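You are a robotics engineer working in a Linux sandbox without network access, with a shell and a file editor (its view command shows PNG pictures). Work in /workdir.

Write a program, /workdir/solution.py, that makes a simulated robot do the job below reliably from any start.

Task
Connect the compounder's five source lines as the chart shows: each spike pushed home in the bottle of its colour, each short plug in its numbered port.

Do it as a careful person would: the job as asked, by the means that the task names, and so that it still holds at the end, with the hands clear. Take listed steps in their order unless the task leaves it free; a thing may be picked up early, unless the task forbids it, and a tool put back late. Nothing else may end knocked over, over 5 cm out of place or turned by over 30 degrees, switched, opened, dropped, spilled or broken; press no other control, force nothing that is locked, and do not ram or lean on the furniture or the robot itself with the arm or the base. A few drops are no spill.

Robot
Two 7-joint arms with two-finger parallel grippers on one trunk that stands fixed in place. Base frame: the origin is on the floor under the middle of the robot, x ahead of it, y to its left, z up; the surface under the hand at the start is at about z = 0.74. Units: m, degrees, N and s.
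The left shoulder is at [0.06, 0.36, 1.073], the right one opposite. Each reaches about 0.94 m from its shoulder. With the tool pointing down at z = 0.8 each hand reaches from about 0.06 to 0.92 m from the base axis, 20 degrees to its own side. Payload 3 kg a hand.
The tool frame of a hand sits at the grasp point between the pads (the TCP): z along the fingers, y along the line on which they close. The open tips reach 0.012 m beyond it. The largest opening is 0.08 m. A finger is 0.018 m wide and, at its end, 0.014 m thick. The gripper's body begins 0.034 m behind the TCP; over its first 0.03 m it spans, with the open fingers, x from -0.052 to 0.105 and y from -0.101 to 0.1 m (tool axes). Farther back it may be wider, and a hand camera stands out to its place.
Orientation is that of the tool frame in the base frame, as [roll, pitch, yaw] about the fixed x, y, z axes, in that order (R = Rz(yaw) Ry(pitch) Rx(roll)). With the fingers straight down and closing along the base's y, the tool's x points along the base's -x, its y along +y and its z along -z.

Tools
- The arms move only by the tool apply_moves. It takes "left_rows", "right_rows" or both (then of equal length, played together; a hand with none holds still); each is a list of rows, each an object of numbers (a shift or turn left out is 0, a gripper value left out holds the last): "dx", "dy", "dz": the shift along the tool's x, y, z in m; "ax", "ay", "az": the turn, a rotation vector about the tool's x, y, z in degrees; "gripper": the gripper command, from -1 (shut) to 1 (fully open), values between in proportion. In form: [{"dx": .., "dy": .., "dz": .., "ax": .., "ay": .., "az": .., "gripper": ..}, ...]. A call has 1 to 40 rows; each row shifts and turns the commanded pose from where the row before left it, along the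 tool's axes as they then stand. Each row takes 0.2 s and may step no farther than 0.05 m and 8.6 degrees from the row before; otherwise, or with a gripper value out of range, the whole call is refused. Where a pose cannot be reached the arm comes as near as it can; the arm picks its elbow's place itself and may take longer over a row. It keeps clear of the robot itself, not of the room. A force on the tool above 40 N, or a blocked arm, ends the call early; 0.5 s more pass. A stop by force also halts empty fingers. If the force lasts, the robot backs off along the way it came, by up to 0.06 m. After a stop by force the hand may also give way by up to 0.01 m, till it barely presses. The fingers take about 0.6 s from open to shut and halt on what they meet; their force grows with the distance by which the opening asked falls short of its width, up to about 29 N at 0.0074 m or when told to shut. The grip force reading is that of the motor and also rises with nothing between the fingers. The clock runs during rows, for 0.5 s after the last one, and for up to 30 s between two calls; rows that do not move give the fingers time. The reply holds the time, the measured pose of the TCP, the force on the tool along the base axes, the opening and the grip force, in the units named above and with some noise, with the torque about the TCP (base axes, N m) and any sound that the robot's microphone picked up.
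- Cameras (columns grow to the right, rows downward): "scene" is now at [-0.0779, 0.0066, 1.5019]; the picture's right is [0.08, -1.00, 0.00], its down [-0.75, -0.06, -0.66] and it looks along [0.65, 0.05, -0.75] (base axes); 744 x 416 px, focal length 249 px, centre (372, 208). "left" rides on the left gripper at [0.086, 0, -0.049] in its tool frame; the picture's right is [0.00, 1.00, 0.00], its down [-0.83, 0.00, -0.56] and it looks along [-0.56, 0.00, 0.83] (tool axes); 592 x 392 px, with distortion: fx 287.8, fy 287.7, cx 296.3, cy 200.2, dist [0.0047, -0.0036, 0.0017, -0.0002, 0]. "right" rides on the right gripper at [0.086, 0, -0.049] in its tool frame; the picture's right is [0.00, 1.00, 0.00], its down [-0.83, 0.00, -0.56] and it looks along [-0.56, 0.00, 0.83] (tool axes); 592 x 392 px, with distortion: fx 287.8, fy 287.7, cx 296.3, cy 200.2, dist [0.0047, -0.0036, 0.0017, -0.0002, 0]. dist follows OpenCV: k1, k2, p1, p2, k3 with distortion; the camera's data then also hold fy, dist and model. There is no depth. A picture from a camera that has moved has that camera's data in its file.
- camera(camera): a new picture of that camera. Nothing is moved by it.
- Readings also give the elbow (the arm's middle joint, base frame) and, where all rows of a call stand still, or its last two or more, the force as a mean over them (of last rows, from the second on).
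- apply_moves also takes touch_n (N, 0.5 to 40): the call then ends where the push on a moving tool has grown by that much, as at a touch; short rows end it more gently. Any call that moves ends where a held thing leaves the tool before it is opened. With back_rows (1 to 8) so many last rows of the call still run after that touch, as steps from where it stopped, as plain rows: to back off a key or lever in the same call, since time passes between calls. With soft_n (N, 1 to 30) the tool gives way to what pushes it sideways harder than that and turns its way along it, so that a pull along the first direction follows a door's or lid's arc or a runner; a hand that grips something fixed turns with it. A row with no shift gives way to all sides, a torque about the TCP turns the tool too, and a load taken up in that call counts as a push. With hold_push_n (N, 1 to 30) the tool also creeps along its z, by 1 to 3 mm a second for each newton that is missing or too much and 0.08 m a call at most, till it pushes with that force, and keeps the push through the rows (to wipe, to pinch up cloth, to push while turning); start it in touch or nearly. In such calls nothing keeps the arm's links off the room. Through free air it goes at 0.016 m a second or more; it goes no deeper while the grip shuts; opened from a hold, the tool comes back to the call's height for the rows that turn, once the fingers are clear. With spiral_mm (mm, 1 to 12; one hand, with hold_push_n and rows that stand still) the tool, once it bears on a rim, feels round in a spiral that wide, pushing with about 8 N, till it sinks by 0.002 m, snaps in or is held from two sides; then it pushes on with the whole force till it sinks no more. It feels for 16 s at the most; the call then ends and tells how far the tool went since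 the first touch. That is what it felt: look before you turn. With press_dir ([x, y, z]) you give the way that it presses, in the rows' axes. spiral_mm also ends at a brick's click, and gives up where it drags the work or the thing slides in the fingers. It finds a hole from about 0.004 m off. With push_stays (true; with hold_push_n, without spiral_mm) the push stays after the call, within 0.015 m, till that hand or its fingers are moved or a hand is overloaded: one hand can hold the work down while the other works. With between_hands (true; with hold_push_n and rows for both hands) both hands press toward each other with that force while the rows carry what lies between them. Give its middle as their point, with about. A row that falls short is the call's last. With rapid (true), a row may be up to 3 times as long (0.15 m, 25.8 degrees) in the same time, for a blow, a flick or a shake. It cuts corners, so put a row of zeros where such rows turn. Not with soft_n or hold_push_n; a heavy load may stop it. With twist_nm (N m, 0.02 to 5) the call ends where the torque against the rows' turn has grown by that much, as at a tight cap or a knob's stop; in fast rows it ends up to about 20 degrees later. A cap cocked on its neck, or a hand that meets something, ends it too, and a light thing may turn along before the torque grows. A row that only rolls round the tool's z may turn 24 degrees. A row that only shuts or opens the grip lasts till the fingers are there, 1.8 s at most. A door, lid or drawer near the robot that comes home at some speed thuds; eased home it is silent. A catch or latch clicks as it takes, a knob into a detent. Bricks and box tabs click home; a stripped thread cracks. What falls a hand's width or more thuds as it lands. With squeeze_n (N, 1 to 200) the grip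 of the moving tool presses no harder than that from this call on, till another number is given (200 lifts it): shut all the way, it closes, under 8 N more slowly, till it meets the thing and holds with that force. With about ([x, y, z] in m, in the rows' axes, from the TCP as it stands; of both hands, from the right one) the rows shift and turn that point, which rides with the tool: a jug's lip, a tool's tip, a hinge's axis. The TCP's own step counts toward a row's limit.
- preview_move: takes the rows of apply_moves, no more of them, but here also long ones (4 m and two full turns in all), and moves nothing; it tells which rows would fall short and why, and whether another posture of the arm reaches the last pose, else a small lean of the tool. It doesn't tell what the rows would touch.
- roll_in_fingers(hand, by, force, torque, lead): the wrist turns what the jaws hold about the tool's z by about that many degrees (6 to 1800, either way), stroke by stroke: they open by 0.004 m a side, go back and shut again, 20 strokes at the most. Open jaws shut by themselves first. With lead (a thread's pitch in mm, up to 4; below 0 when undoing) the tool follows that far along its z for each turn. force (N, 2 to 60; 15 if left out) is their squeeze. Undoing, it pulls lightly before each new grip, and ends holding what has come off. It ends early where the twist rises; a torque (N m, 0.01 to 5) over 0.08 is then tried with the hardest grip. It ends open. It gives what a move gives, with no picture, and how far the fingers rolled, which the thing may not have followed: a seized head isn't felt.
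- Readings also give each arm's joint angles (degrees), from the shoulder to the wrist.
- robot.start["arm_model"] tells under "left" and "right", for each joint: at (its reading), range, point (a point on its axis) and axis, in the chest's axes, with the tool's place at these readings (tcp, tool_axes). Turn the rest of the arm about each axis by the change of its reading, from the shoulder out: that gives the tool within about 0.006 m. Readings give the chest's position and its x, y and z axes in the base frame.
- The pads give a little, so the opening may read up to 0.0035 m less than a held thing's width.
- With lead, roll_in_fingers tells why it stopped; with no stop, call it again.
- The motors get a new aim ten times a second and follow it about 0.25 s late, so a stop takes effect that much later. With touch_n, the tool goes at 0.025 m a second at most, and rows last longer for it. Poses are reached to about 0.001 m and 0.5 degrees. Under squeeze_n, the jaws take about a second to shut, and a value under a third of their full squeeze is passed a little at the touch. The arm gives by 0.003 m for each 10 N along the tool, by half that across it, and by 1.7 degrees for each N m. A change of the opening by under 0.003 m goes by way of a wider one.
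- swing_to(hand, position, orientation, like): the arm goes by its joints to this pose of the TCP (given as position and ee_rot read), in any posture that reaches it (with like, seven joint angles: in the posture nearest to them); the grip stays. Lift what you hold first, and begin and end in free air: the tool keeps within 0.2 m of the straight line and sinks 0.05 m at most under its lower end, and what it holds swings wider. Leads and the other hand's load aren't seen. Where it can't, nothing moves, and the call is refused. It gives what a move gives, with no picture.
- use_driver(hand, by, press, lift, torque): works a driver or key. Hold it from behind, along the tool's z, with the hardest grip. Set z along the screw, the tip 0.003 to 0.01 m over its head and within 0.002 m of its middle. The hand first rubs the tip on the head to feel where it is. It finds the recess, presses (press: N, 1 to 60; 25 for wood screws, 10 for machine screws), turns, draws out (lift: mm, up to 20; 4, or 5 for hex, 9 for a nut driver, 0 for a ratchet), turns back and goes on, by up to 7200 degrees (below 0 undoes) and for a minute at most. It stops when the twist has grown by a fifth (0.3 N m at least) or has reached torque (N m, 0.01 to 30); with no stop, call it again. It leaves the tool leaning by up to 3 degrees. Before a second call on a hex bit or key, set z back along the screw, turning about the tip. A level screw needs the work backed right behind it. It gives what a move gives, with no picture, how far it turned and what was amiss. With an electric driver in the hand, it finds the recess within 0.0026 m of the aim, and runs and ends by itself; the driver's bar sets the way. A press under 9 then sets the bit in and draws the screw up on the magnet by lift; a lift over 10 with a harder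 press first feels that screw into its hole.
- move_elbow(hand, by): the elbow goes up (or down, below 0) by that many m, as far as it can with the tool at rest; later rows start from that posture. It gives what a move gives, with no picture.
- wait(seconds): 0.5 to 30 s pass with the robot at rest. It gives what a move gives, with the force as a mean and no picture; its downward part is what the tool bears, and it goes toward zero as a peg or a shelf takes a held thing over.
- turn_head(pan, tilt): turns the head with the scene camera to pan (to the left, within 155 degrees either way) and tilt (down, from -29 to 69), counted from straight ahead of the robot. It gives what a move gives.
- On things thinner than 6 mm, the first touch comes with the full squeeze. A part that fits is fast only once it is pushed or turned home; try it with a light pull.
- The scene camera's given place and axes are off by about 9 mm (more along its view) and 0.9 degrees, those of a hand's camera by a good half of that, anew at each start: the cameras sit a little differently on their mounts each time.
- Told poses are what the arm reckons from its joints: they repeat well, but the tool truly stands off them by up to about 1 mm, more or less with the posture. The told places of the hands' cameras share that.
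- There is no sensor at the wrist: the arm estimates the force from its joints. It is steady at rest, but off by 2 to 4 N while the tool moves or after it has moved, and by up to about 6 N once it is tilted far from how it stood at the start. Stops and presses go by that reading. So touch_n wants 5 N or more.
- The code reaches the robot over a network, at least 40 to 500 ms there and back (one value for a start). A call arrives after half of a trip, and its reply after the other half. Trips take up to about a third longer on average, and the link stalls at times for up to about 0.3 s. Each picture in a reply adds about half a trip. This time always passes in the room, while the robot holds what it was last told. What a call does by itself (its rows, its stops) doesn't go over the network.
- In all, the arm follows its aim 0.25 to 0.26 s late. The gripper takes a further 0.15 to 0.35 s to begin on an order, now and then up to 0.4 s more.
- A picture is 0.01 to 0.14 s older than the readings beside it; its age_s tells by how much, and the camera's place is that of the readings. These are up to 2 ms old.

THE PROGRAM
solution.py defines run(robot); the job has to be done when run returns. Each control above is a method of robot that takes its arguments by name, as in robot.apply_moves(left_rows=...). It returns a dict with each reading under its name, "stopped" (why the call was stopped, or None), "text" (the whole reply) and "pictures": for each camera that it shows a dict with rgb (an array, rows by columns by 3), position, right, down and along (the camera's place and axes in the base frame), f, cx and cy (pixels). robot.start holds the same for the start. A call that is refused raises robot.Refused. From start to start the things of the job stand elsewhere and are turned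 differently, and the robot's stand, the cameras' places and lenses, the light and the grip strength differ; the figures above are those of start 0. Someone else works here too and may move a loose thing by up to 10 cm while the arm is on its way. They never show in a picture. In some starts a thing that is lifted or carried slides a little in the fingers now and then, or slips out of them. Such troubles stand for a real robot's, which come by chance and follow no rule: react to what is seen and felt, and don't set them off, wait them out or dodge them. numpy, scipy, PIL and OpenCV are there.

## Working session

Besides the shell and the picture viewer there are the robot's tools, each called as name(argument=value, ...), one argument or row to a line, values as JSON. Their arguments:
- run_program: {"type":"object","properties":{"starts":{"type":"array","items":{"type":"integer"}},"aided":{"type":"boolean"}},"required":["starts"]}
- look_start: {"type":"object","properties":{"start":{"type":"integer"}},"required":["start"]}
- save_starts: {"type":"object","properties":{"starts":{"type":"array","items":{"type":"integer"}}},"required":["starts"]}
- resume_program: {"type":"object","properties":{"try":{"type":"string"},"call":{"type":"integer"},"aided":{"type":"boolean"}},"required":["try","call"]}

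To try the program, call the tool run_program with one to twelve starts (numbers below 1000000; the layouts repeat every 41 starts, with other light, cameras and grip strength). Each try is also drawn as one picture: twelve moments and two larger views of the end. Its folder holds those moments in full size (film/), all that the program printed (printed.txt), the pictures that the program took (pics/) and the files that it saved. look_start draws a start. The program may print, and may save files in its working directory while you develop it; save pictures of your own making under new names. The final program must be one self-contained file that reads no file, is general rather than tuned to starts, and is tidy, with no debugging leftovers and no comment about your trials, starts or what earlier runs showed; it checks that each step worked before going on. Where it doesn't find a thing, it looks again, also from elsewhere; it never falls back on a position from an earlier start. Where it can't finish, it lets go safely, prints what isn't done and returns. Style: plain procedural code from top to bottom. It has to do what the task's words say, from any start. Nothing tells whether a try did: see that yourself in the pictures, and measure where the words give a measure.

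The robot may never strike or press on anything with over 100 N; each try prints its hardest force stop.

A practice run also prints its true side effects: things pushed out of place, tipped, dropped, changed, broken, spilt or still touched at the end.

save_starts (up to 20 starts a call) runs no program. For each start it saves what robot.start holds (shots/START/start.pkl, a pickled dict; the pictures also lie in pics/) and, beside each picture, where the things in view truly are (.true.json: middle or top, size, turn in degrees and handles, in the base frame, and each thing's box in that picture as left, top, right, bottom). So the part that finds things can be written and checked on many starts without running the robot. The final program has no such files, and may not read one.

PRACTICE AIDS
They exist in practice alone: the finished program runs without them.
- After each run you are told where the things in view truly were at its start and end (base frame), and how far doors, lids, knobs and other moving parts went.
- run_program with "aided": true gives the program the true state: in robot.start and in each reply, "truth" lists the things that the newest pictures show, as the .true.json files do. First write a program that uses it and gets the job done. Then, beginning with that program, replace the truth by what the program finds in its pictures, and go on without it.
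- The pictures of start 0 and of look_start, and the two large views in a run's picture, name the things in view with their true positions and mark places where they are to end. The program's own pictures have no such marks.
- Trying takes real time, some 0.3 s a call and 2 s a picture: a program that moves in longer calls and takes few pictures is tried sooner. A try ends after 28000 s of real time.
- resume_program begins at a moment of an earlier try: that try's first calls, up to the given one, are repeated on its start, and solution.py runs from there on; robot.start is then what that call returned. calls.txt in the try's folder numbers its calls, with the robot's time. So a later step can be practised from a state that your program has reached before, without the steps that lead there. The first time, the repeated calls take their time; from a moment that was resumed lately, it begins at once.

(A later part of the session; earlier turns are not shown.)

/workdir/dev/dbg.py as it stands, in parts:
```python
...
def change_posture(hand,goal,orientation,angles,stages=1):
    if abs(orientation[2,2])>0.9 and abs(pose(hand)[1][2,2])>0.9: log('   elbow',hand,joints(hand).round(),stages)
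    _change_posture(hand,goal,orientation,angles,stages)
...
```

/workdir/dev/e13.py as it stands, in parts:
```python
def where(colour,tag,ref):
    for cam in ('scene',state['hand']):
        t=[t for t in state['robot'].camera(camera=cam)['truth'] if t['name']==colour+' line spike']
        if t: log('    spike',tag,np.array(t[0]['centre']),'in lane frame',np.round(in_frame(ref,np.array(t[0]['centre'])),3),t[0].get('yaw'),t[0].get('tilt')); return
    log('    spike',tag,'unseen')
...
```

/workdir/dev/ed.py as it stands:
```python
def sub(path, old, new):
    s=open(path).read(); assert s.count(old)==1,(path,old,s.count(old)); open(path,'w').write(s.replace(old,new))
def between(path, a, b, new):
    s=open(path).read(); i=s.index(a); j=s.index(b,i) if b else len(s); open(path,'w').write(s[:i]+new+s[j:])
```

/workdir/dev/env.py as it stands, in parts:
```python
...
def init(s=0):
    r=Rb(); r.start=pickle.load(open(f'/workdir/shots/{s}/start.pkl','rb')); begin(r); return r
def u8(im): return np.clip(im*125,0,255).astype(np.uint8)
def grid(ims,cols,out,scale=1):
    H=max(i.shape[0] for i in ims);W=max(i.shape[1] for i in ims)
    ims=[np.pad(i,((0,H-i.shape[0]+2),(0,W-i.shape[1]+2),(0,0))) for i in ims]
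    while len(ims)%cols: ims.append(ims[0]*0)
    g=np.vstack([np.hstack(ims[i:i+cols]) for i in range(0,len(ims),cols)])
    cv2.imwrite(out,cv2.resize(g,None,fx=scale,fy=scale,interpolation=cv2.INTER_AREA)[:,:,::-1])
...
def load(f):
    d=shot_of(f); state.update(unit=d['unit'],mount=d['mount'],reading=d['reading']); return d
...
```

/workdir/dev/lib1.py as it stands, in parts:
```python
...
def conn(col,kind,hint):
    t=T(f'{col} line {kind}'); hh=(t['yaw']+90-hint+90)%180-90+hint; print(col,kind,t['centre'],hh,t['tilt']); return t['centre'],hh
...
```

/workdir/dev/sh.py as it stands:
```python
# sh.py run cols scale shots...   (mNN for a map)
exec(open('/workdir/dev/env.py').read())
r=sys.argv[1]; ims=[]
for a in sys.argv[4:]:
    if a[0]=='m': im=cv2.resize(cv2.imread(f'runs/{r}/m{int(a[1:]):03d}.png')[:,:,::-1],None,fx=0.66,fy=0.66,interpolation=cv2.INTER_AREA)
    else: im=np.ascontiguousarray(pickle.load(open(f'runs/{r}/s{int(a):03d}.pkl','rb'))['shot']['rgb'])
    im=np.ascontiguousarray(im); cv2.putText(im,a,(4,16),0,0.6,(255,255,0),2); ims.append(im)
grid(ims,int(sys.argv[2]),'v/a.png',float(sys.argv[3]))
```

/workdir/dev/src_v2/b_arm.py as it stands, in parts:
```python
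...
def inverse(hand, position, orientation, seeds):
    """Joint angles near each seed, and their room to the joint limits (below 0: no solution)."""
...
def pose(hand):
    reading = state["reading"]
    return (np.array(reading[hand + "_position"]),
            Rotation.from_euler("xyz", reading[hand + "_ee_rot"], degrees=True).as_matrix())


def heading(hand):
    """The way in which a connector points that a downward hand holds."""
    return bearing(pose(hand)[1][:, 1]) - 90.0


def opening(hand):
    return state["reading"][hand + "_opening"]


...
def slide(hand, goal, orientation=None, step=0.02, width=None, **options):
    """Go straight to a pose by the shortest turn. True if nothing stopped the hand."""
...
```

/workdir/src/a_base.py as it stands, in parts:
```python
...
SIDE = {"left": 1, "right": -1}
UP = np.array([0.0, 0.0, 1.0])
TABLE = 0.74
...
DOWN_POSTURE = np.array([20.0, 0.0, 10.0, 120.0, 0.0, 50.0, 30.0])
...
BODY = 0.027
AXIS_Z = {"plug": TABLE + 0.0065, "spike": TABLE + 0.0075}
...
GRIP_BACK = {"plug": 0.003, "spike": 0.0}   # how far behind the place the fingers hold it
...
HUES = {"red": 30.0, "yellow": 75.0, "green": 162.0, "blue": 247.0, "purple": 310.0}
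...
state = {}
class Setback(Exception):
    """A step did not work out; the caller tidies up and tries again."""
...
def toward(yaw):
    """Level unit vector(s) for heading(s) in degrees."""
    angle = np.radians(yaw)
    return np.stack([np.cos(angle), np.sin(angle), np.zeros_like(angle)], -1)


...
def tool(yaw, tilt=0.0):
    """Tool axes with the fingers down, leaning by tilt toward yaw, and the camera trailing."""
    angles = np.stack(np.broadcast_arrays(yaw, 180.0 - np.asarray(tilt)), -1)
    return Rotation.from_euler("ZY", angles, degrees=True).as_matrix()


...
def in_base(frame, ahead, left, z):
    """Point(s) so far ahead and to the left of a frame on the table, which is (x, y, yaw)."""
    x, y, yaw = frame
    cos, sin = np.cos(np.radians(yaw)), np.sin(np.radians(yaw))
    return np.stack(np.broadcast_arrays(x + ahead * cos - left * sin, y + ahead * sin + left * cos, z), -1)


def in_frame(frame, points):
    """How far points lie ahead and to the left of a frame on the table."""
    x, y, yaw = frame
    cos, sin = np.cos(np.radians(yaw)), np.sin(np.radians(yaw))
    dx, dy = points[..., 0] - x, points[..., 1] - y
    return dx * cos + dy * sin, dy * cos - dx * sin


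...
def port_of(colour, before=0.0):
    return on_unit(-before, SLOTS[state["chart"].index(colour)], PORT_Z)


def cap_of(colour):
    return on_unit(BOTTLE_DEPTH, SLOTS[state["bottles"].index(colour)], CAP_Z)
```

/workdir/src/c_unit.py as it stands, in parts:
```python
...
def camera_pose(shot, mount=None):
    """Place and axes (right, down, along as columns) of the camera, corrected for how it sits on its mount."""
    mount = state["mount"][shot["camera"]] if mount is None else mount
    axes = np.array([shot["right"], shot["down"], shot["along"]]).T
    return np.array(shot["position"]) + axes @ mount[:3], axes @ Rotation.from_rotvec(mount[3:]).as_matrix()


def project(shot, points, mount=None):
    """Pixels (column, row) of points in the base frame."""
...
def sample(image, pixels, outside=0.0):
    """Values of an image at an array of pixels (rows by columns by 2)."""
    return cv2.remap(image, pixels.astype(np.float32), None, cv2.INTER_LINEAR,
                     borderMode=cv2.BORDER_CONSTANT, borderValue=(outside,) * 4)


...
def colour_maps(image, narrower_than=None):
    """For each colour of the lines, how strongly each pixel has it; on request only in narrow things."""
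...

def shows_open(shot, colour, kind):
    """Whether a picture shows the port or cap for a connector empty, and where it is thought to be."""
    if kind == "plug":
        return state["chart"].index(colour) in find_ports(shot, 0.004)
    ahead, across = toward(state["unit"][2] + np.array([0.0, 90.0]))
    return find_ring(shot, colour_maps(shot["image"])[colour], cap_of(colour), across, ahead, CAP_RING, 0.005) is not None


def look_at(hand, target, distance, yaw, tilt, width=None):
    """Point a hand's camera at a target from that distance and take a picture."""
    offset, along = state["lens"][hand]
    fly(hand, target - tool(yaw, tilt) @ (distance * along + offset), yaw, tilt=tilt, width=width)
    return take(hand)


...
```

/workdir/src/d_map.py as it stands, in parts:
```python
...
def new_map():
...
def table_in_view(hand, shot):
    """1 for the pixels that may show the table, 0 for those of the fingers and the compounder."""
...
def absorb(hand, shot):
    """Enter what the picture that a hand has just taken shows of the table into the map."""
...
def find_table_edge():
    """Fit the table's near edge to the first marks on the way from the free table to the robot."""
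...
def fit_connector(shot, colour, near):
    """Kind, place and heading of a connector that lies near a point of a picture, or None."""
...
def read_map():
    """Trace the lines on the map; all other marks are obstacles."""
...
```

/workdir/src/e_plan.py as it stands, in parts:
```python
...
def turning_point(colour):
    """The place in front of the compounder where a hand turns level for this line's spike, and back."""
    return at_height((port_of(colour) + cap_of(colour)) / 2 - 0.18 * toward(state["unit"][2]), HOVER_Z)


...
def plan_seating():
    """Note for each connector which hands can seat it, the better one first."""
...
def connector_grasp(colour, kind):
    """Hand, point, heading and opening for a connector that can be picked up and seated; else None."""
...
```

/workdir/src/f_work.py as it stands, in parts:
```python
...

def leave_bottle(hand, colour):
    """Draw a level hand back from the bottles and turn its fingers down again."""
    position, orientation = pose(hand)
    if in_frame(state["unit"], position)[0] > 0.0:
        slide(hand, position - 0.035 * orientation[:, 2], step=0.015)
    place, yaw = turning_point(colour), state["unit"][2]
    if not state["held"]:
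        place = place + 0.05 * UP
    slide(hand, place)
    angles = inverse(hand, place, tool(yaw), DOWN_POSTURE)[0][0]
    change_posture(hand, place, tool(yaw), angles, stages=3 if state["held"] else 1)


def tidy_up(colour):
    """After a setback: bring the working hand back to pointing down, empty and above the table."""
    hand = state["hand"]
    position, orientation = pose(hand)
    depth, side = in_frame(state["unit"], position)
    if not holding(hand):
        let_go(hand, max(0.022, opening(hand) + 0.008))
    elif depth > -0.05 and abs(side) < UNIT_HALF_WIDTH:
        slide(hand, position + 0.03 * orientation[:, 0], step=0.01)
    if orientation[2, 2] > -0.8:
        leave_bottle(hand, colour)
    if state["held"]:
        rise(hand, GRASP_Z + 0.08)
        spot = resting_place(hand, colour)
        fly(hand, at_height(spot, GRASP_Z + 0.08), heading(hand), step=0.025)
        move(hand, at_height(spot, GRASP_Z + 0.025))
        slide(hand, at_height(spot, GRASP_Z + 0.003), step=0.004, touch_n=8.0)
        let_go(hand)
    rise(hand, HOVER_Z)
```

View /workdir/v/a.png

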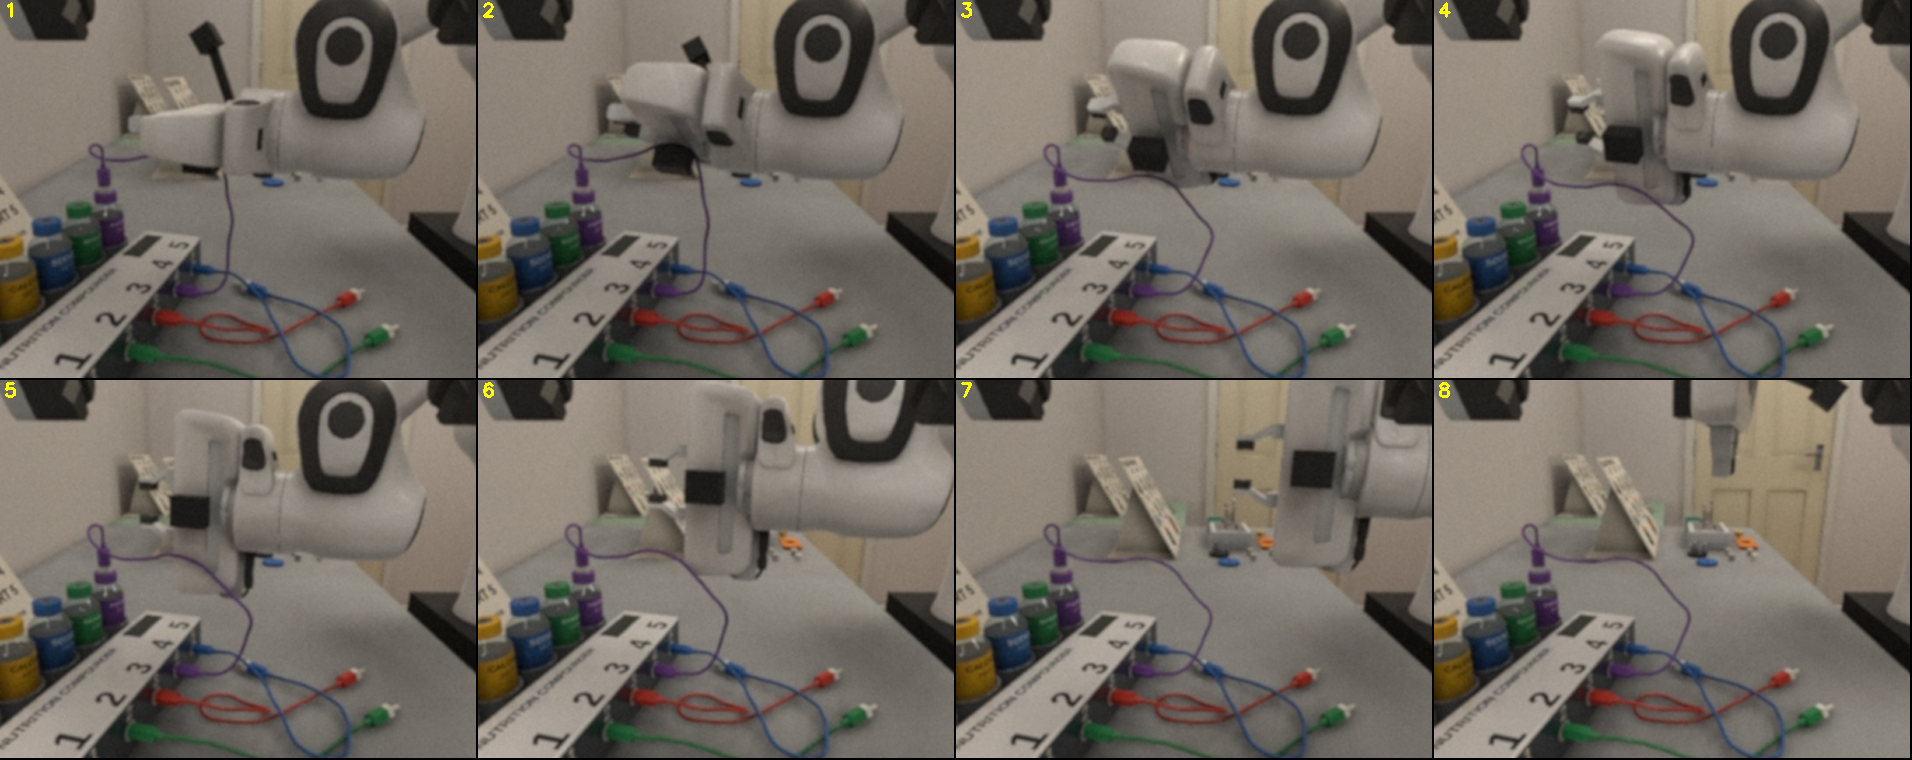

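```bash
cd /workdir; python - <<'E'
exec(open('/workdir/dev/ed.py').read())
A,B,C,D,E_,F,Z=['src/'+n+'.py' for n in ('a_base','b_arm','c_unit','d_map','e_plan','f_work','z_main')]
between(F,'def leave_bottle(','def tidy_up(','''def leave_bottle(hand, colour):
    """Draw a level hand back from the bottles and turn its fingers down again.

    A quarter roll comes first: it lets a cable drop out of the gap under the hand's body.
    """
    position, orientation = pose(hand)
    place, yaw = turning_point(colour), state["unit"][2]
    lift = (0.0 if state["held"] else 0.06) * UP
    if in_frame(state["unit"], position)[0] > 0.0:
        over_housing = place + 0.16 * toward(yaw)
        slide(hand, position - 0.04 * orientation[:, 2], step=0.015)
        slide(hand, over_housing)
        slide(hand, over_housing, orientation @ Rotation.from_euler("z", -90.0 * SIDE[hand], degrees=True).as_matrix())
        slide(hand, over_housing + lift)
    slide(hand, place + lift)
    angles = inverse(hand, place + lift, tool(yaw), DOWN_POSTURE)[0][0]
    change_posture(hand, place + lift, tool(yaw), angles, stages=3 if state["held"] else 1)


''')
between(C,'def shows_open(','def look_at(','''def colour_at(shot, colour, points):
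    """How strongly a picture shows a colour at an array of points (rows by columns by 3)."""
    return colour_maps(sample(shot["image"], project(shot, points)))[colour]


def shows_seated(shot, colour, kind):
    """Whether a picture from the front shows a connector's body where it is when home."""
    if kind == "plug":
        points = port_of(colour, np.array([0.003, 0.005, 0.007]))
    else:
        points = cap_of(colour) + np.array([[0.013], [0.017], [0.021]]) * UP
    return np.median(colour_at(shot, colour, points[None])) > 0.12


def depth_in_hand(shot, colour, kind):
    """How far beyond the TCP the axis of a held connector lies, by the front edge of its body; it may have slid."""
    position, orientation = pose(shot["camera"])
    depth, across = np.meshgrid(np.arange(0.002, 0.02, 0.00025), [-0.002, 0.0, 0.002])
    edge = np.stack(np.broadcast_arrays(-GRIP_BACK[kind] - BODY / 2, across, depth - (AXIS_Z[kind] - TABLE)), -1)
    strength = colour_at(shot, colour, position + edge @ orientation.T).mean(0)
    coloured = strength > max(0.06, 0.3 * strength.max())
    if not coloured[-1]:
        raise Setback(f"the {colour} {kind} is askew in the fingers")
    return depth[0, coloured.argmax()]


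''')
E
python - <<'E'
exec(open('/workdir/dev/env.py').read())
init(0); ims=[]
for r,ns in (('021_start1',(23,30,38,49,57,61,39,50)),('021_start17',(25,33,41,46,53,67,72,34)),('021_start3',(17,25)),('021_start16',(40,))):
    for n in ns:
        d=load(f'runs/{r}/s{n:03d}.pkl'); s=d['shot']; h=s['camera']
        p,o=pose(h); t=[t for t in d['truth'] if ('plug' in t['name'] or 'spike' in t['name']) and np.linalg.norm(np.array(t['centre'])-p)<0.03][0]
        c,_,k=t['name'].split(); v=o.T@(np.array(t['centre'])-p)*1e3
        print(r,n,c,k,opening(h),v.round(1),round(depth_in_hand(s,c,k)*1e3,1))
state['bottles']=['red','yellow','blue','green','purple']; state['chart']=['yellow','green','red','purple','blue']
for f in ('024_start17/s009','021_start17/s079','021_start17/s062','021_start17/s035'):
    d=load(f'runs/{f}.pkl'); s=d['shot']
    print(f,[[round(float(np.median(colour_at(s,c,(port_of(c, np.array([0.003, 0.005, 0.007])) if k=='plug' else cap_of(c) + np.array([[0.013], [0.017], [0.021]]) * UP)[None]))),2) for c in HUES] for k in ('plug','spike')])
    im=np.ascontiguousarray(s['rgb'])
    im=cv2.resize(im,None,fx=3,fy=3,interpolation=cv2.INTER_CUBIC)
    for c in HUES:
        for q in project(s,cap_of(c) + np.array([[0.0],[0.013], [0.021]]) * UP): cv2.circle(im,tuple(np.rint(q*3+1).astype(int).tolist()),2,(255,255,255),-1)
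    ims.append(im[650:1000,450:1350])
grid(ims,2,'v/a.png',1)
E
```

```text
021_start1 23 yellow plug 0.0132 [-8.2 -0.4  7.4] 9.0
021_start1 30 red plug 0.0135 [-8.9  0.2  7.4] 8.8
021_start1 38 purple plug 0.0117 [-6.5  0.2 15. ] 17.0
021_start1 49 purple plug 0.012 [-8.8 -0.4 10. ] 10.5
021_start1 57 purple plug 0.0123 [-7.4  0.1  6.1] 9.3
021_start1 61 blue plug 0.0135 [-7.8 -0.6  7.8] 9.5
021_start1 39 purple plug 0.0117 [-7.1 -0.1 15.5] 17.8
021_start1 50 purple plug 0.012 [-8.7 -0.4  9.2] 10.3
021_start17 25 yellow plug 0.0134 [-5.5  0.2  9. ] 11.3
021_start17 33 green plug 0.012 [-8.3  0.5 12.2] 14.5
021_start17 41 green plug 0.0136 [-7.4 -0.2  7. ] 9.8
021_start17 46 red plug 0.0133 [-8.2  0.1  8.3] 9.3
021_start17 53 blue plug 0.0133 [-6.7  0.5  8. ] 9.3
021_start17 67 purple plug 0.0138 [-6.9  0.   7.5] 9.8
021_start17 72 purple spike 0.0158 [-12.8   0.2   5.8] 8.0
021_start17 34 green plug 0.012 [-8.9  0.6 11.8] 9.8
021_start3 17 yellow plug 0.0135 [-7.9  0.5  6.7] 8.8
021_start3 25 green plug 0.0135 [-7.7 -0.6  7.8] 10.3
021_start16 40 blue plug 0.0135 [-7.4  0.2  7.4] 9.0
024_start17/s009 [[1.17, 1.24, 0.7, 0.81, 0.5], [0.0, 0.05, 0.0, 0.0, 0.45]]
021_start17/s079 [[1.25, 1.19, 0.72, 0.84, 0.0], [0.0, 0.0, 0.0, 0.0, 0.48]]
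021_start17/s062 [[1.21, 1.15, 0.72, 0.84, 0.0], [0.0, 0.05, 0.0, 0.0, 0.0]]
021_start17/s035 [[0.0, 1.2, 0.0, 0.03, 0.0], [0.0, 0.04, 0.0, 0.0, 0.0]]
```

View /workdir/v/a.png

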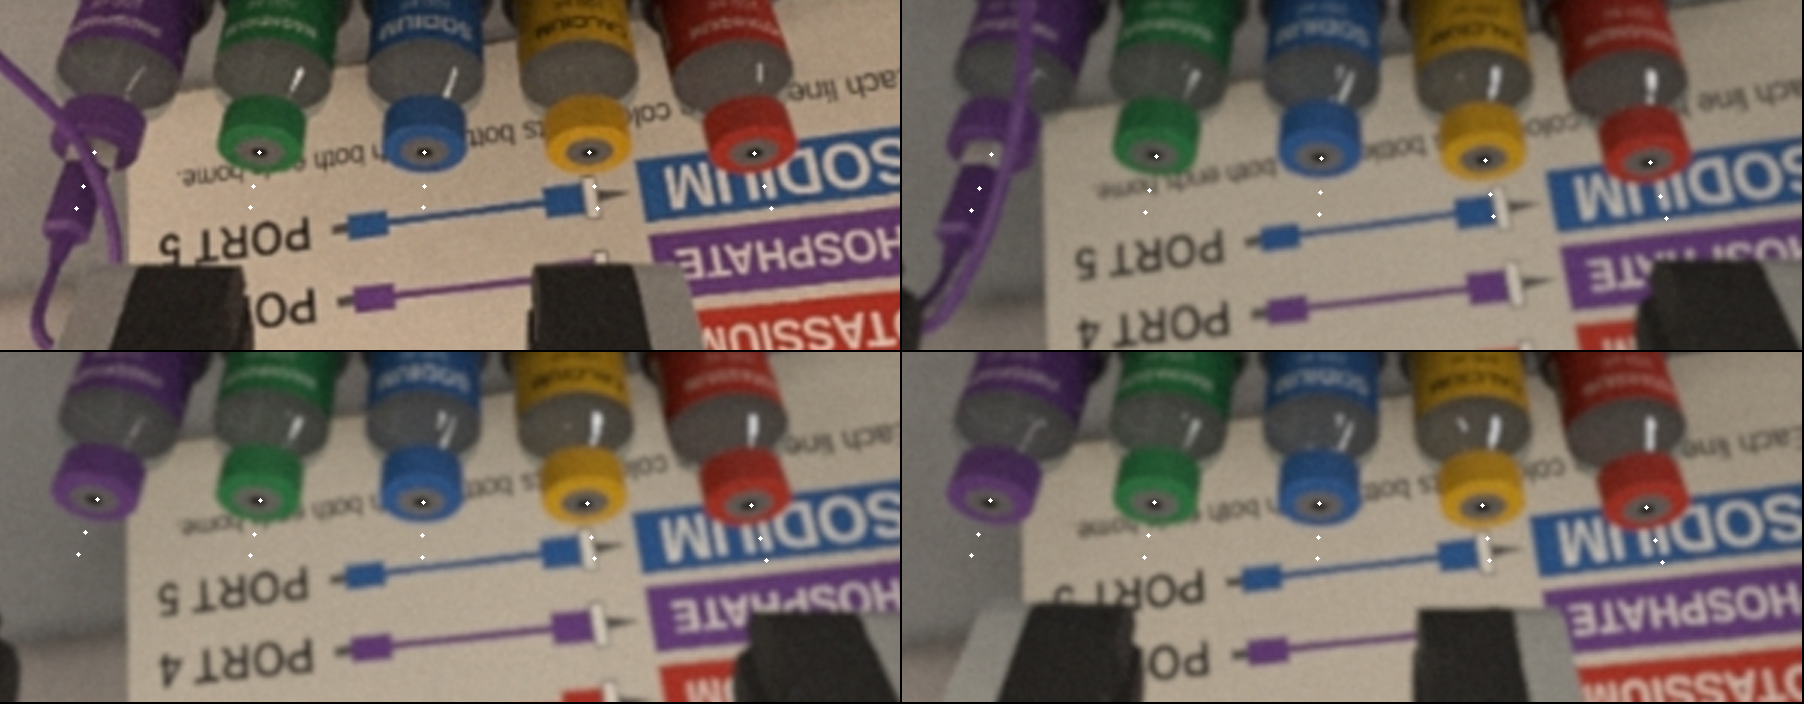

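```bash
cd /workdir; awk -F'[][]' '$2>=100 && $2<=142' runs/021_start17/log.txt | cut -c1-150; python - <<'E'
exec(open('/workdir/dev/env.py').read())
init(17); new_map(); r='021_start17'
for n in (7,8,14,15,16,17,18,19,20,21):
    d=load(f'runs/{r}/s{n:03d}.pkl'); h=d['shot']['camera']; absorb(h,d['shot'])
    if n==15: find_table_edge(); state['bottles']=['red','yellow','blue','green','purple']; state['chart']=['yellow','green','red','purple','blue']; plan_seating()
    if n>=17:
        read_map(); print(n,h,pose(h)[0],round(heading(h)),state['lines']['yellow']['ends'],connector_grasp('yellow','plug'))
E
python dev/sh.py 021_start17 3 0.8 17 18 19 20 21 m21
```

```text
[101]    shot 17 left
[101] work_on yellow plug
[105]    elbow left [  3.   3.  33. 134.  -2.  44.  98.] 2
[109]    shot 18 left
[114]    shot 19 left
[119]    shot 20 left
[124]    shot 21 left
[124] shift_line yellow plug
[130]    elbow left [ 28.  -8. -71. 117.  -8.  66.  -9.] 1
[141]    shot 22 right
[141]    grasp right [ 0.3257 -0.0725] 150 0.022 
17 left [0.4089 0.0322 1.0512] 0 {'spike': (array([0.409 , 0.1196, 0.7475]), np.float64(60.5)), 'plug': (array([0.4756, 0.0653, 0.7475]), np.float64(60.5))} ('left', array([0.4742, 0.0627, 0.7475]), np.float64(60.5), 0.023)
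18 left [0.4747 0.0626 0.8651] 60 {'plug': (array([0.411 , 0.1205, 0.7475]), np.float64(59.5))} ('left', array([0.4095, 0.1179, 0.7475]), np.float64(59.5), 0.023)
19 left [0.4082 0.1179 0.8658] 59 {'spike': (array([0.4104, 0.1215, 0.7475]), np.float64(60.5)), 'plug': (array([0.476 , 0.0665, 0.7475]), np.float64(58.5))} ('left', array([0.4744, 0.0639, 0.7475]), np.float64(58.5), 0.023)
20 left [0.4739 0.0632 0.8646] 58 {'plug': (array([0.4112, 0.1208, 0.7475]), np.float64(59.5))} ('left', array([0.4096, 0.1183, 0.7475]), np.float64(59.5), 0.023)
21 left [0.4089 0.1188 0.8645] 60 {'spike': (array([0.4104, 0.1216, 0.7475]), np.float64(60.5)), 'plug': (array([0.4758, 0.0667, 0.7475]), np.float64(58.5))} ('left', array([0.4743, 0.0641, 0.7475]), np.float64(58.5), 0.023)
```

View /workdir/v/a.png

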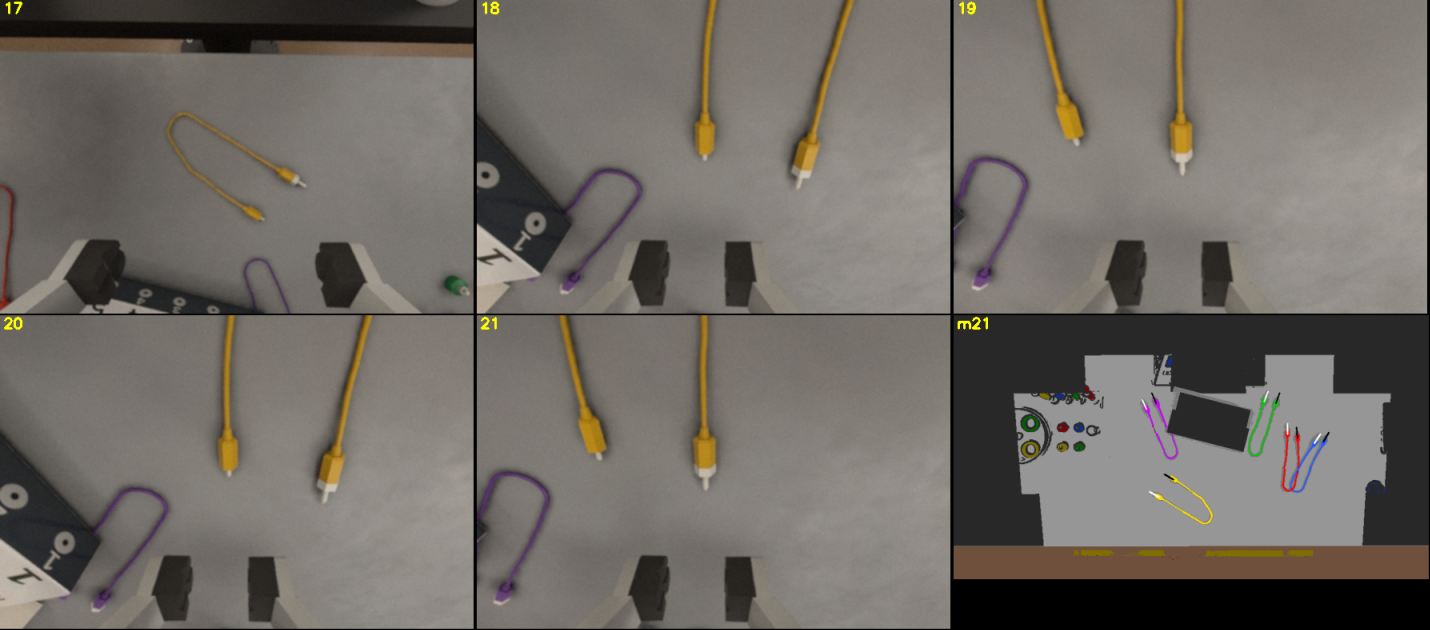

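```bash
cd /workdir; cat > dev/t6.py <<'E'
exec(open('/workdir/dev/env.py').read())
from multiprocessing import Pool
init(0)
def work(f):
    d=load(f); s=d['shot']; out=[]
    if s['camera']=='scene' or not d['truth'] or not np.any(d['mount'][s['camera']]) or d['unit'] is None: return out
    free=table_in_view(s['camera'],s)
    for t in d['truth']:
        w=t['name'].split()
        if len(w)!=3 or w[1]!='line' or w[2] not in('plug','spike') or t['centre'][2]>0.7495: continue
        P=np.array(t['centre']); o=P-camera_pose(s)[0]
        ring=P+0.032*toward(np.arange(0,360,30.))
        if sample(free,project(s,ring[None])).min()<0.99 or np.hypot(*o[:2])>-1.3*o[2]: continue
        best=None
        for h in (t['yaw']+90,t['yaw']-90):
            near=P-toward(h)*(0.004 if w[2]=='plug' else 0.013)
            v=colour_at(s,w[0],(near+np.array([[-0.01],[0],[0.01]])*toward(h))[None]).min()
            if best is None or v>best[0]: best=(v,near)
        c=fit_connector(s,w[0],best[1])
        if not c: out.append((f,w,None)); continue
        a,l=np.meshgrid(np.arange(-0.02,0.05,0.0005),np.arange(-0.02,0.0201,0.0005),indexing='ij')
        out.append((f,w,c[0],sample(s['image'],project(s,in_base((*c[1][:2],c[2]),a,l,c[1][2]))).astype(np.float16),-o[2]))
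    return out
fs=sorted(f for r in ('017','018','019','020','021') for f in glob.glob(f'runs/{r}_*/s*.pkl') if int(f[-7:-4])>6)
with Pool(4) as p: R=sum(p.map(work,fs,20),[])
pickle.dump(R,open('/tmp/conn.pkl','wb')); print(len(fs),len(R),sum(r[2] is None for r in R),[(r[0],r[1]) for r in R if r[2] and r[2]!=r[1][2]])
E
nproc; time python dev/t6.py
```

```text
2
1043 1515 152 [('runs/021_start1/s020.pkl', ['yellow', 'line', 'spike']), ('runs/021_start17/s018.pkl', ['yellow', 'line', 'spike']), ('runs/021_start17/s020.pkl', ['yellow', 'line', 'spike'])]
real	0m58.244s
user	1m44.115s
sys	0m10.245s
```

```bash
cd /workdir; python - <<'E'
exec(open('/workdir/dev/env.py').read())
R=[r for r in pickle.load(open('/tmp/conn.pkl','rb')) if r[2]]
P=np.array([r[3] for r in R],np.float32); sp=np.array([r[1][2]=='spike' for r in R]); m=P.min(3)
ia=lambda a:np.rint((np.array(a)+0.02)/0.0005).astype(int)
g=lambda a,l:m[:,ia(a)][:,:,ia(l)]
bg=np.median(g([0.02,0.025,0.03,0.035],[-0.013,0.013]).reshape(len(m),-1),1)
old=(np.median(g([0.0165,0.018,0.0195],[-0.005,-0.004,0.004,0.005]).reshape(len(m),-1),1)+np.median(g([0.026,0.029,0.032,0.035],[0.0]).reshape(len(m),-1),1))/2/bg
def rep(n,v): print(n,'plug max',np.sort(v[~sp])[-6:].round(2),'spike min',np.sort(v[sp])[:8].round(2),np.median(v[~sp]).round(2),np.median(v[sp]).round(2))
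rep('old',old)
L=np.arange(-0.004,0.0041,0.0005); A=[0.026,0.028,0.030,0.032,0.034]
pin=np.median(g(A,L).max(2),1)/bg; rep('pinmax',pin)
L2=np.arange(-0.008,0.0081,0.0005)
pin2=np.median(g(A,L).max(2)/np.median(g(A,L2),2),1); rep('pin local',pin2)
for A2 in ([0.0165,0.018,0.0195],[0.0165,0.0175]):
  for q in (50,70):
    fl=np.median(np.percentile(g(A2,np.arange(-0.007,0.0071,0.0005)),q,axis=2),1)/bg; rep(f'flange{q}',fl); rep('  sum',(fl+pin)/2); rep('  sum2',(fl+pin2)/2)
i=np.argsort(np.where(sp,pin,9))[:12]; j=np.argsort(np.where(~sp,-pin,9))[:12]
grid([u8(P[k]) for k in np.r_[i,j]],12,'v/a.png',1.7)
E
```

```text
old plug max [0.97 0.97 0.98 0.99 1.   1.01] spike min [1.04 1.07 1.09 1.1  1.1  1.12 1.12 1.12] 0.91 1.42
pinmax plug max [1.09 1.11 1.11 1.12 1.13 1.13] spike min [1.06 1.26 1.27 1.28 1.28 1.29 1.29 1.3 ] 1.02 1.5
pin local plug max [1.09 1.1  1.1  1.11 1.12 1.12] spike min [1.19 1.25 1.29 1.29 1.3  1.32 1.32 1.32] 1.01 1.61
flange50 plug max [0.97 0.97 0.97 0.97 0.97 0.99] spike min [1.   1.05 1.07 1.07 1.08 1.08 1.12 1.12] 0.87 1.5
  sum plug max [1.01 1.02 1.03 1.03 1.05 1.05] spike min [1.17 1.18 1.23 1.24 1.24 1.25 1.25 1.26] 0.94 1.5
  sum2 plug max [0.99 1.   1.   1.   1.   1.01] spike min [1.15 1.2  1.22 1.22 1.24 1.24 1.24 1.26] 0.94 1.56
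flange70 plug max [1.14 1.15 1.15 1.15 1.15 1.2 ] spike min [1.12 1.14 1.18 1.18 1.22 1.23 1.24 1.25] 0.99 1.55
  sum plug max [1.1  1.1  1.1  1.11 1.13 1.16] spike min [1.29 1.31 1.31 1.32 1.32 1.32 1.32 1.32] 1.0 1.52
  sum2 plug max [1.08 1.08 1.09 1.09 1.1  1.11] spike min [1.25 1.26 1.27 1.29 1.31 1.31 1.31 1.33] 1.01 1.58
flange50 plug max [0.94 0.94 0.94 0.94 0.95 0.97] spike min [0.86 0.87 0.87 0.89 0.9  0.9  0.91 0.92] 0.85 1.48
  sum plug max [0.99 0.99 0.99 1.   1.   1.04] spike min [1.12 1.15 1.15 1.17 1.17 1.17 1.17 1.19] 0.93 1.49
  sum2 plug max [0.98 0.98 0.98 0.98 1.   1.  ] spike min [1.11 1.11 1.13 1.15 1.15 1.15 1.15 1.15] 0.93 1.55
flange70 plug max [1.09 1.1  1.11 1.12 1.14 1.21] spike min [1.01 1.03 1.04 1.05 1.07 1.08 1.11 1.11] 0.97 1.53
  sum plug max [1.07 1.07 1.08 1.08 1.1  1.16] spike min [1.24 1.25 1.25 1.25 1.25 1.25 1.26 1.27] 0.99 1.52
  sum2 plug max [1.06 1.06 1.06 1.07 1.07 1.11] spike min [1.2  1.21 1.21 1.23 1.24 1.26 1.26 1.27] 0.99 1.57
```

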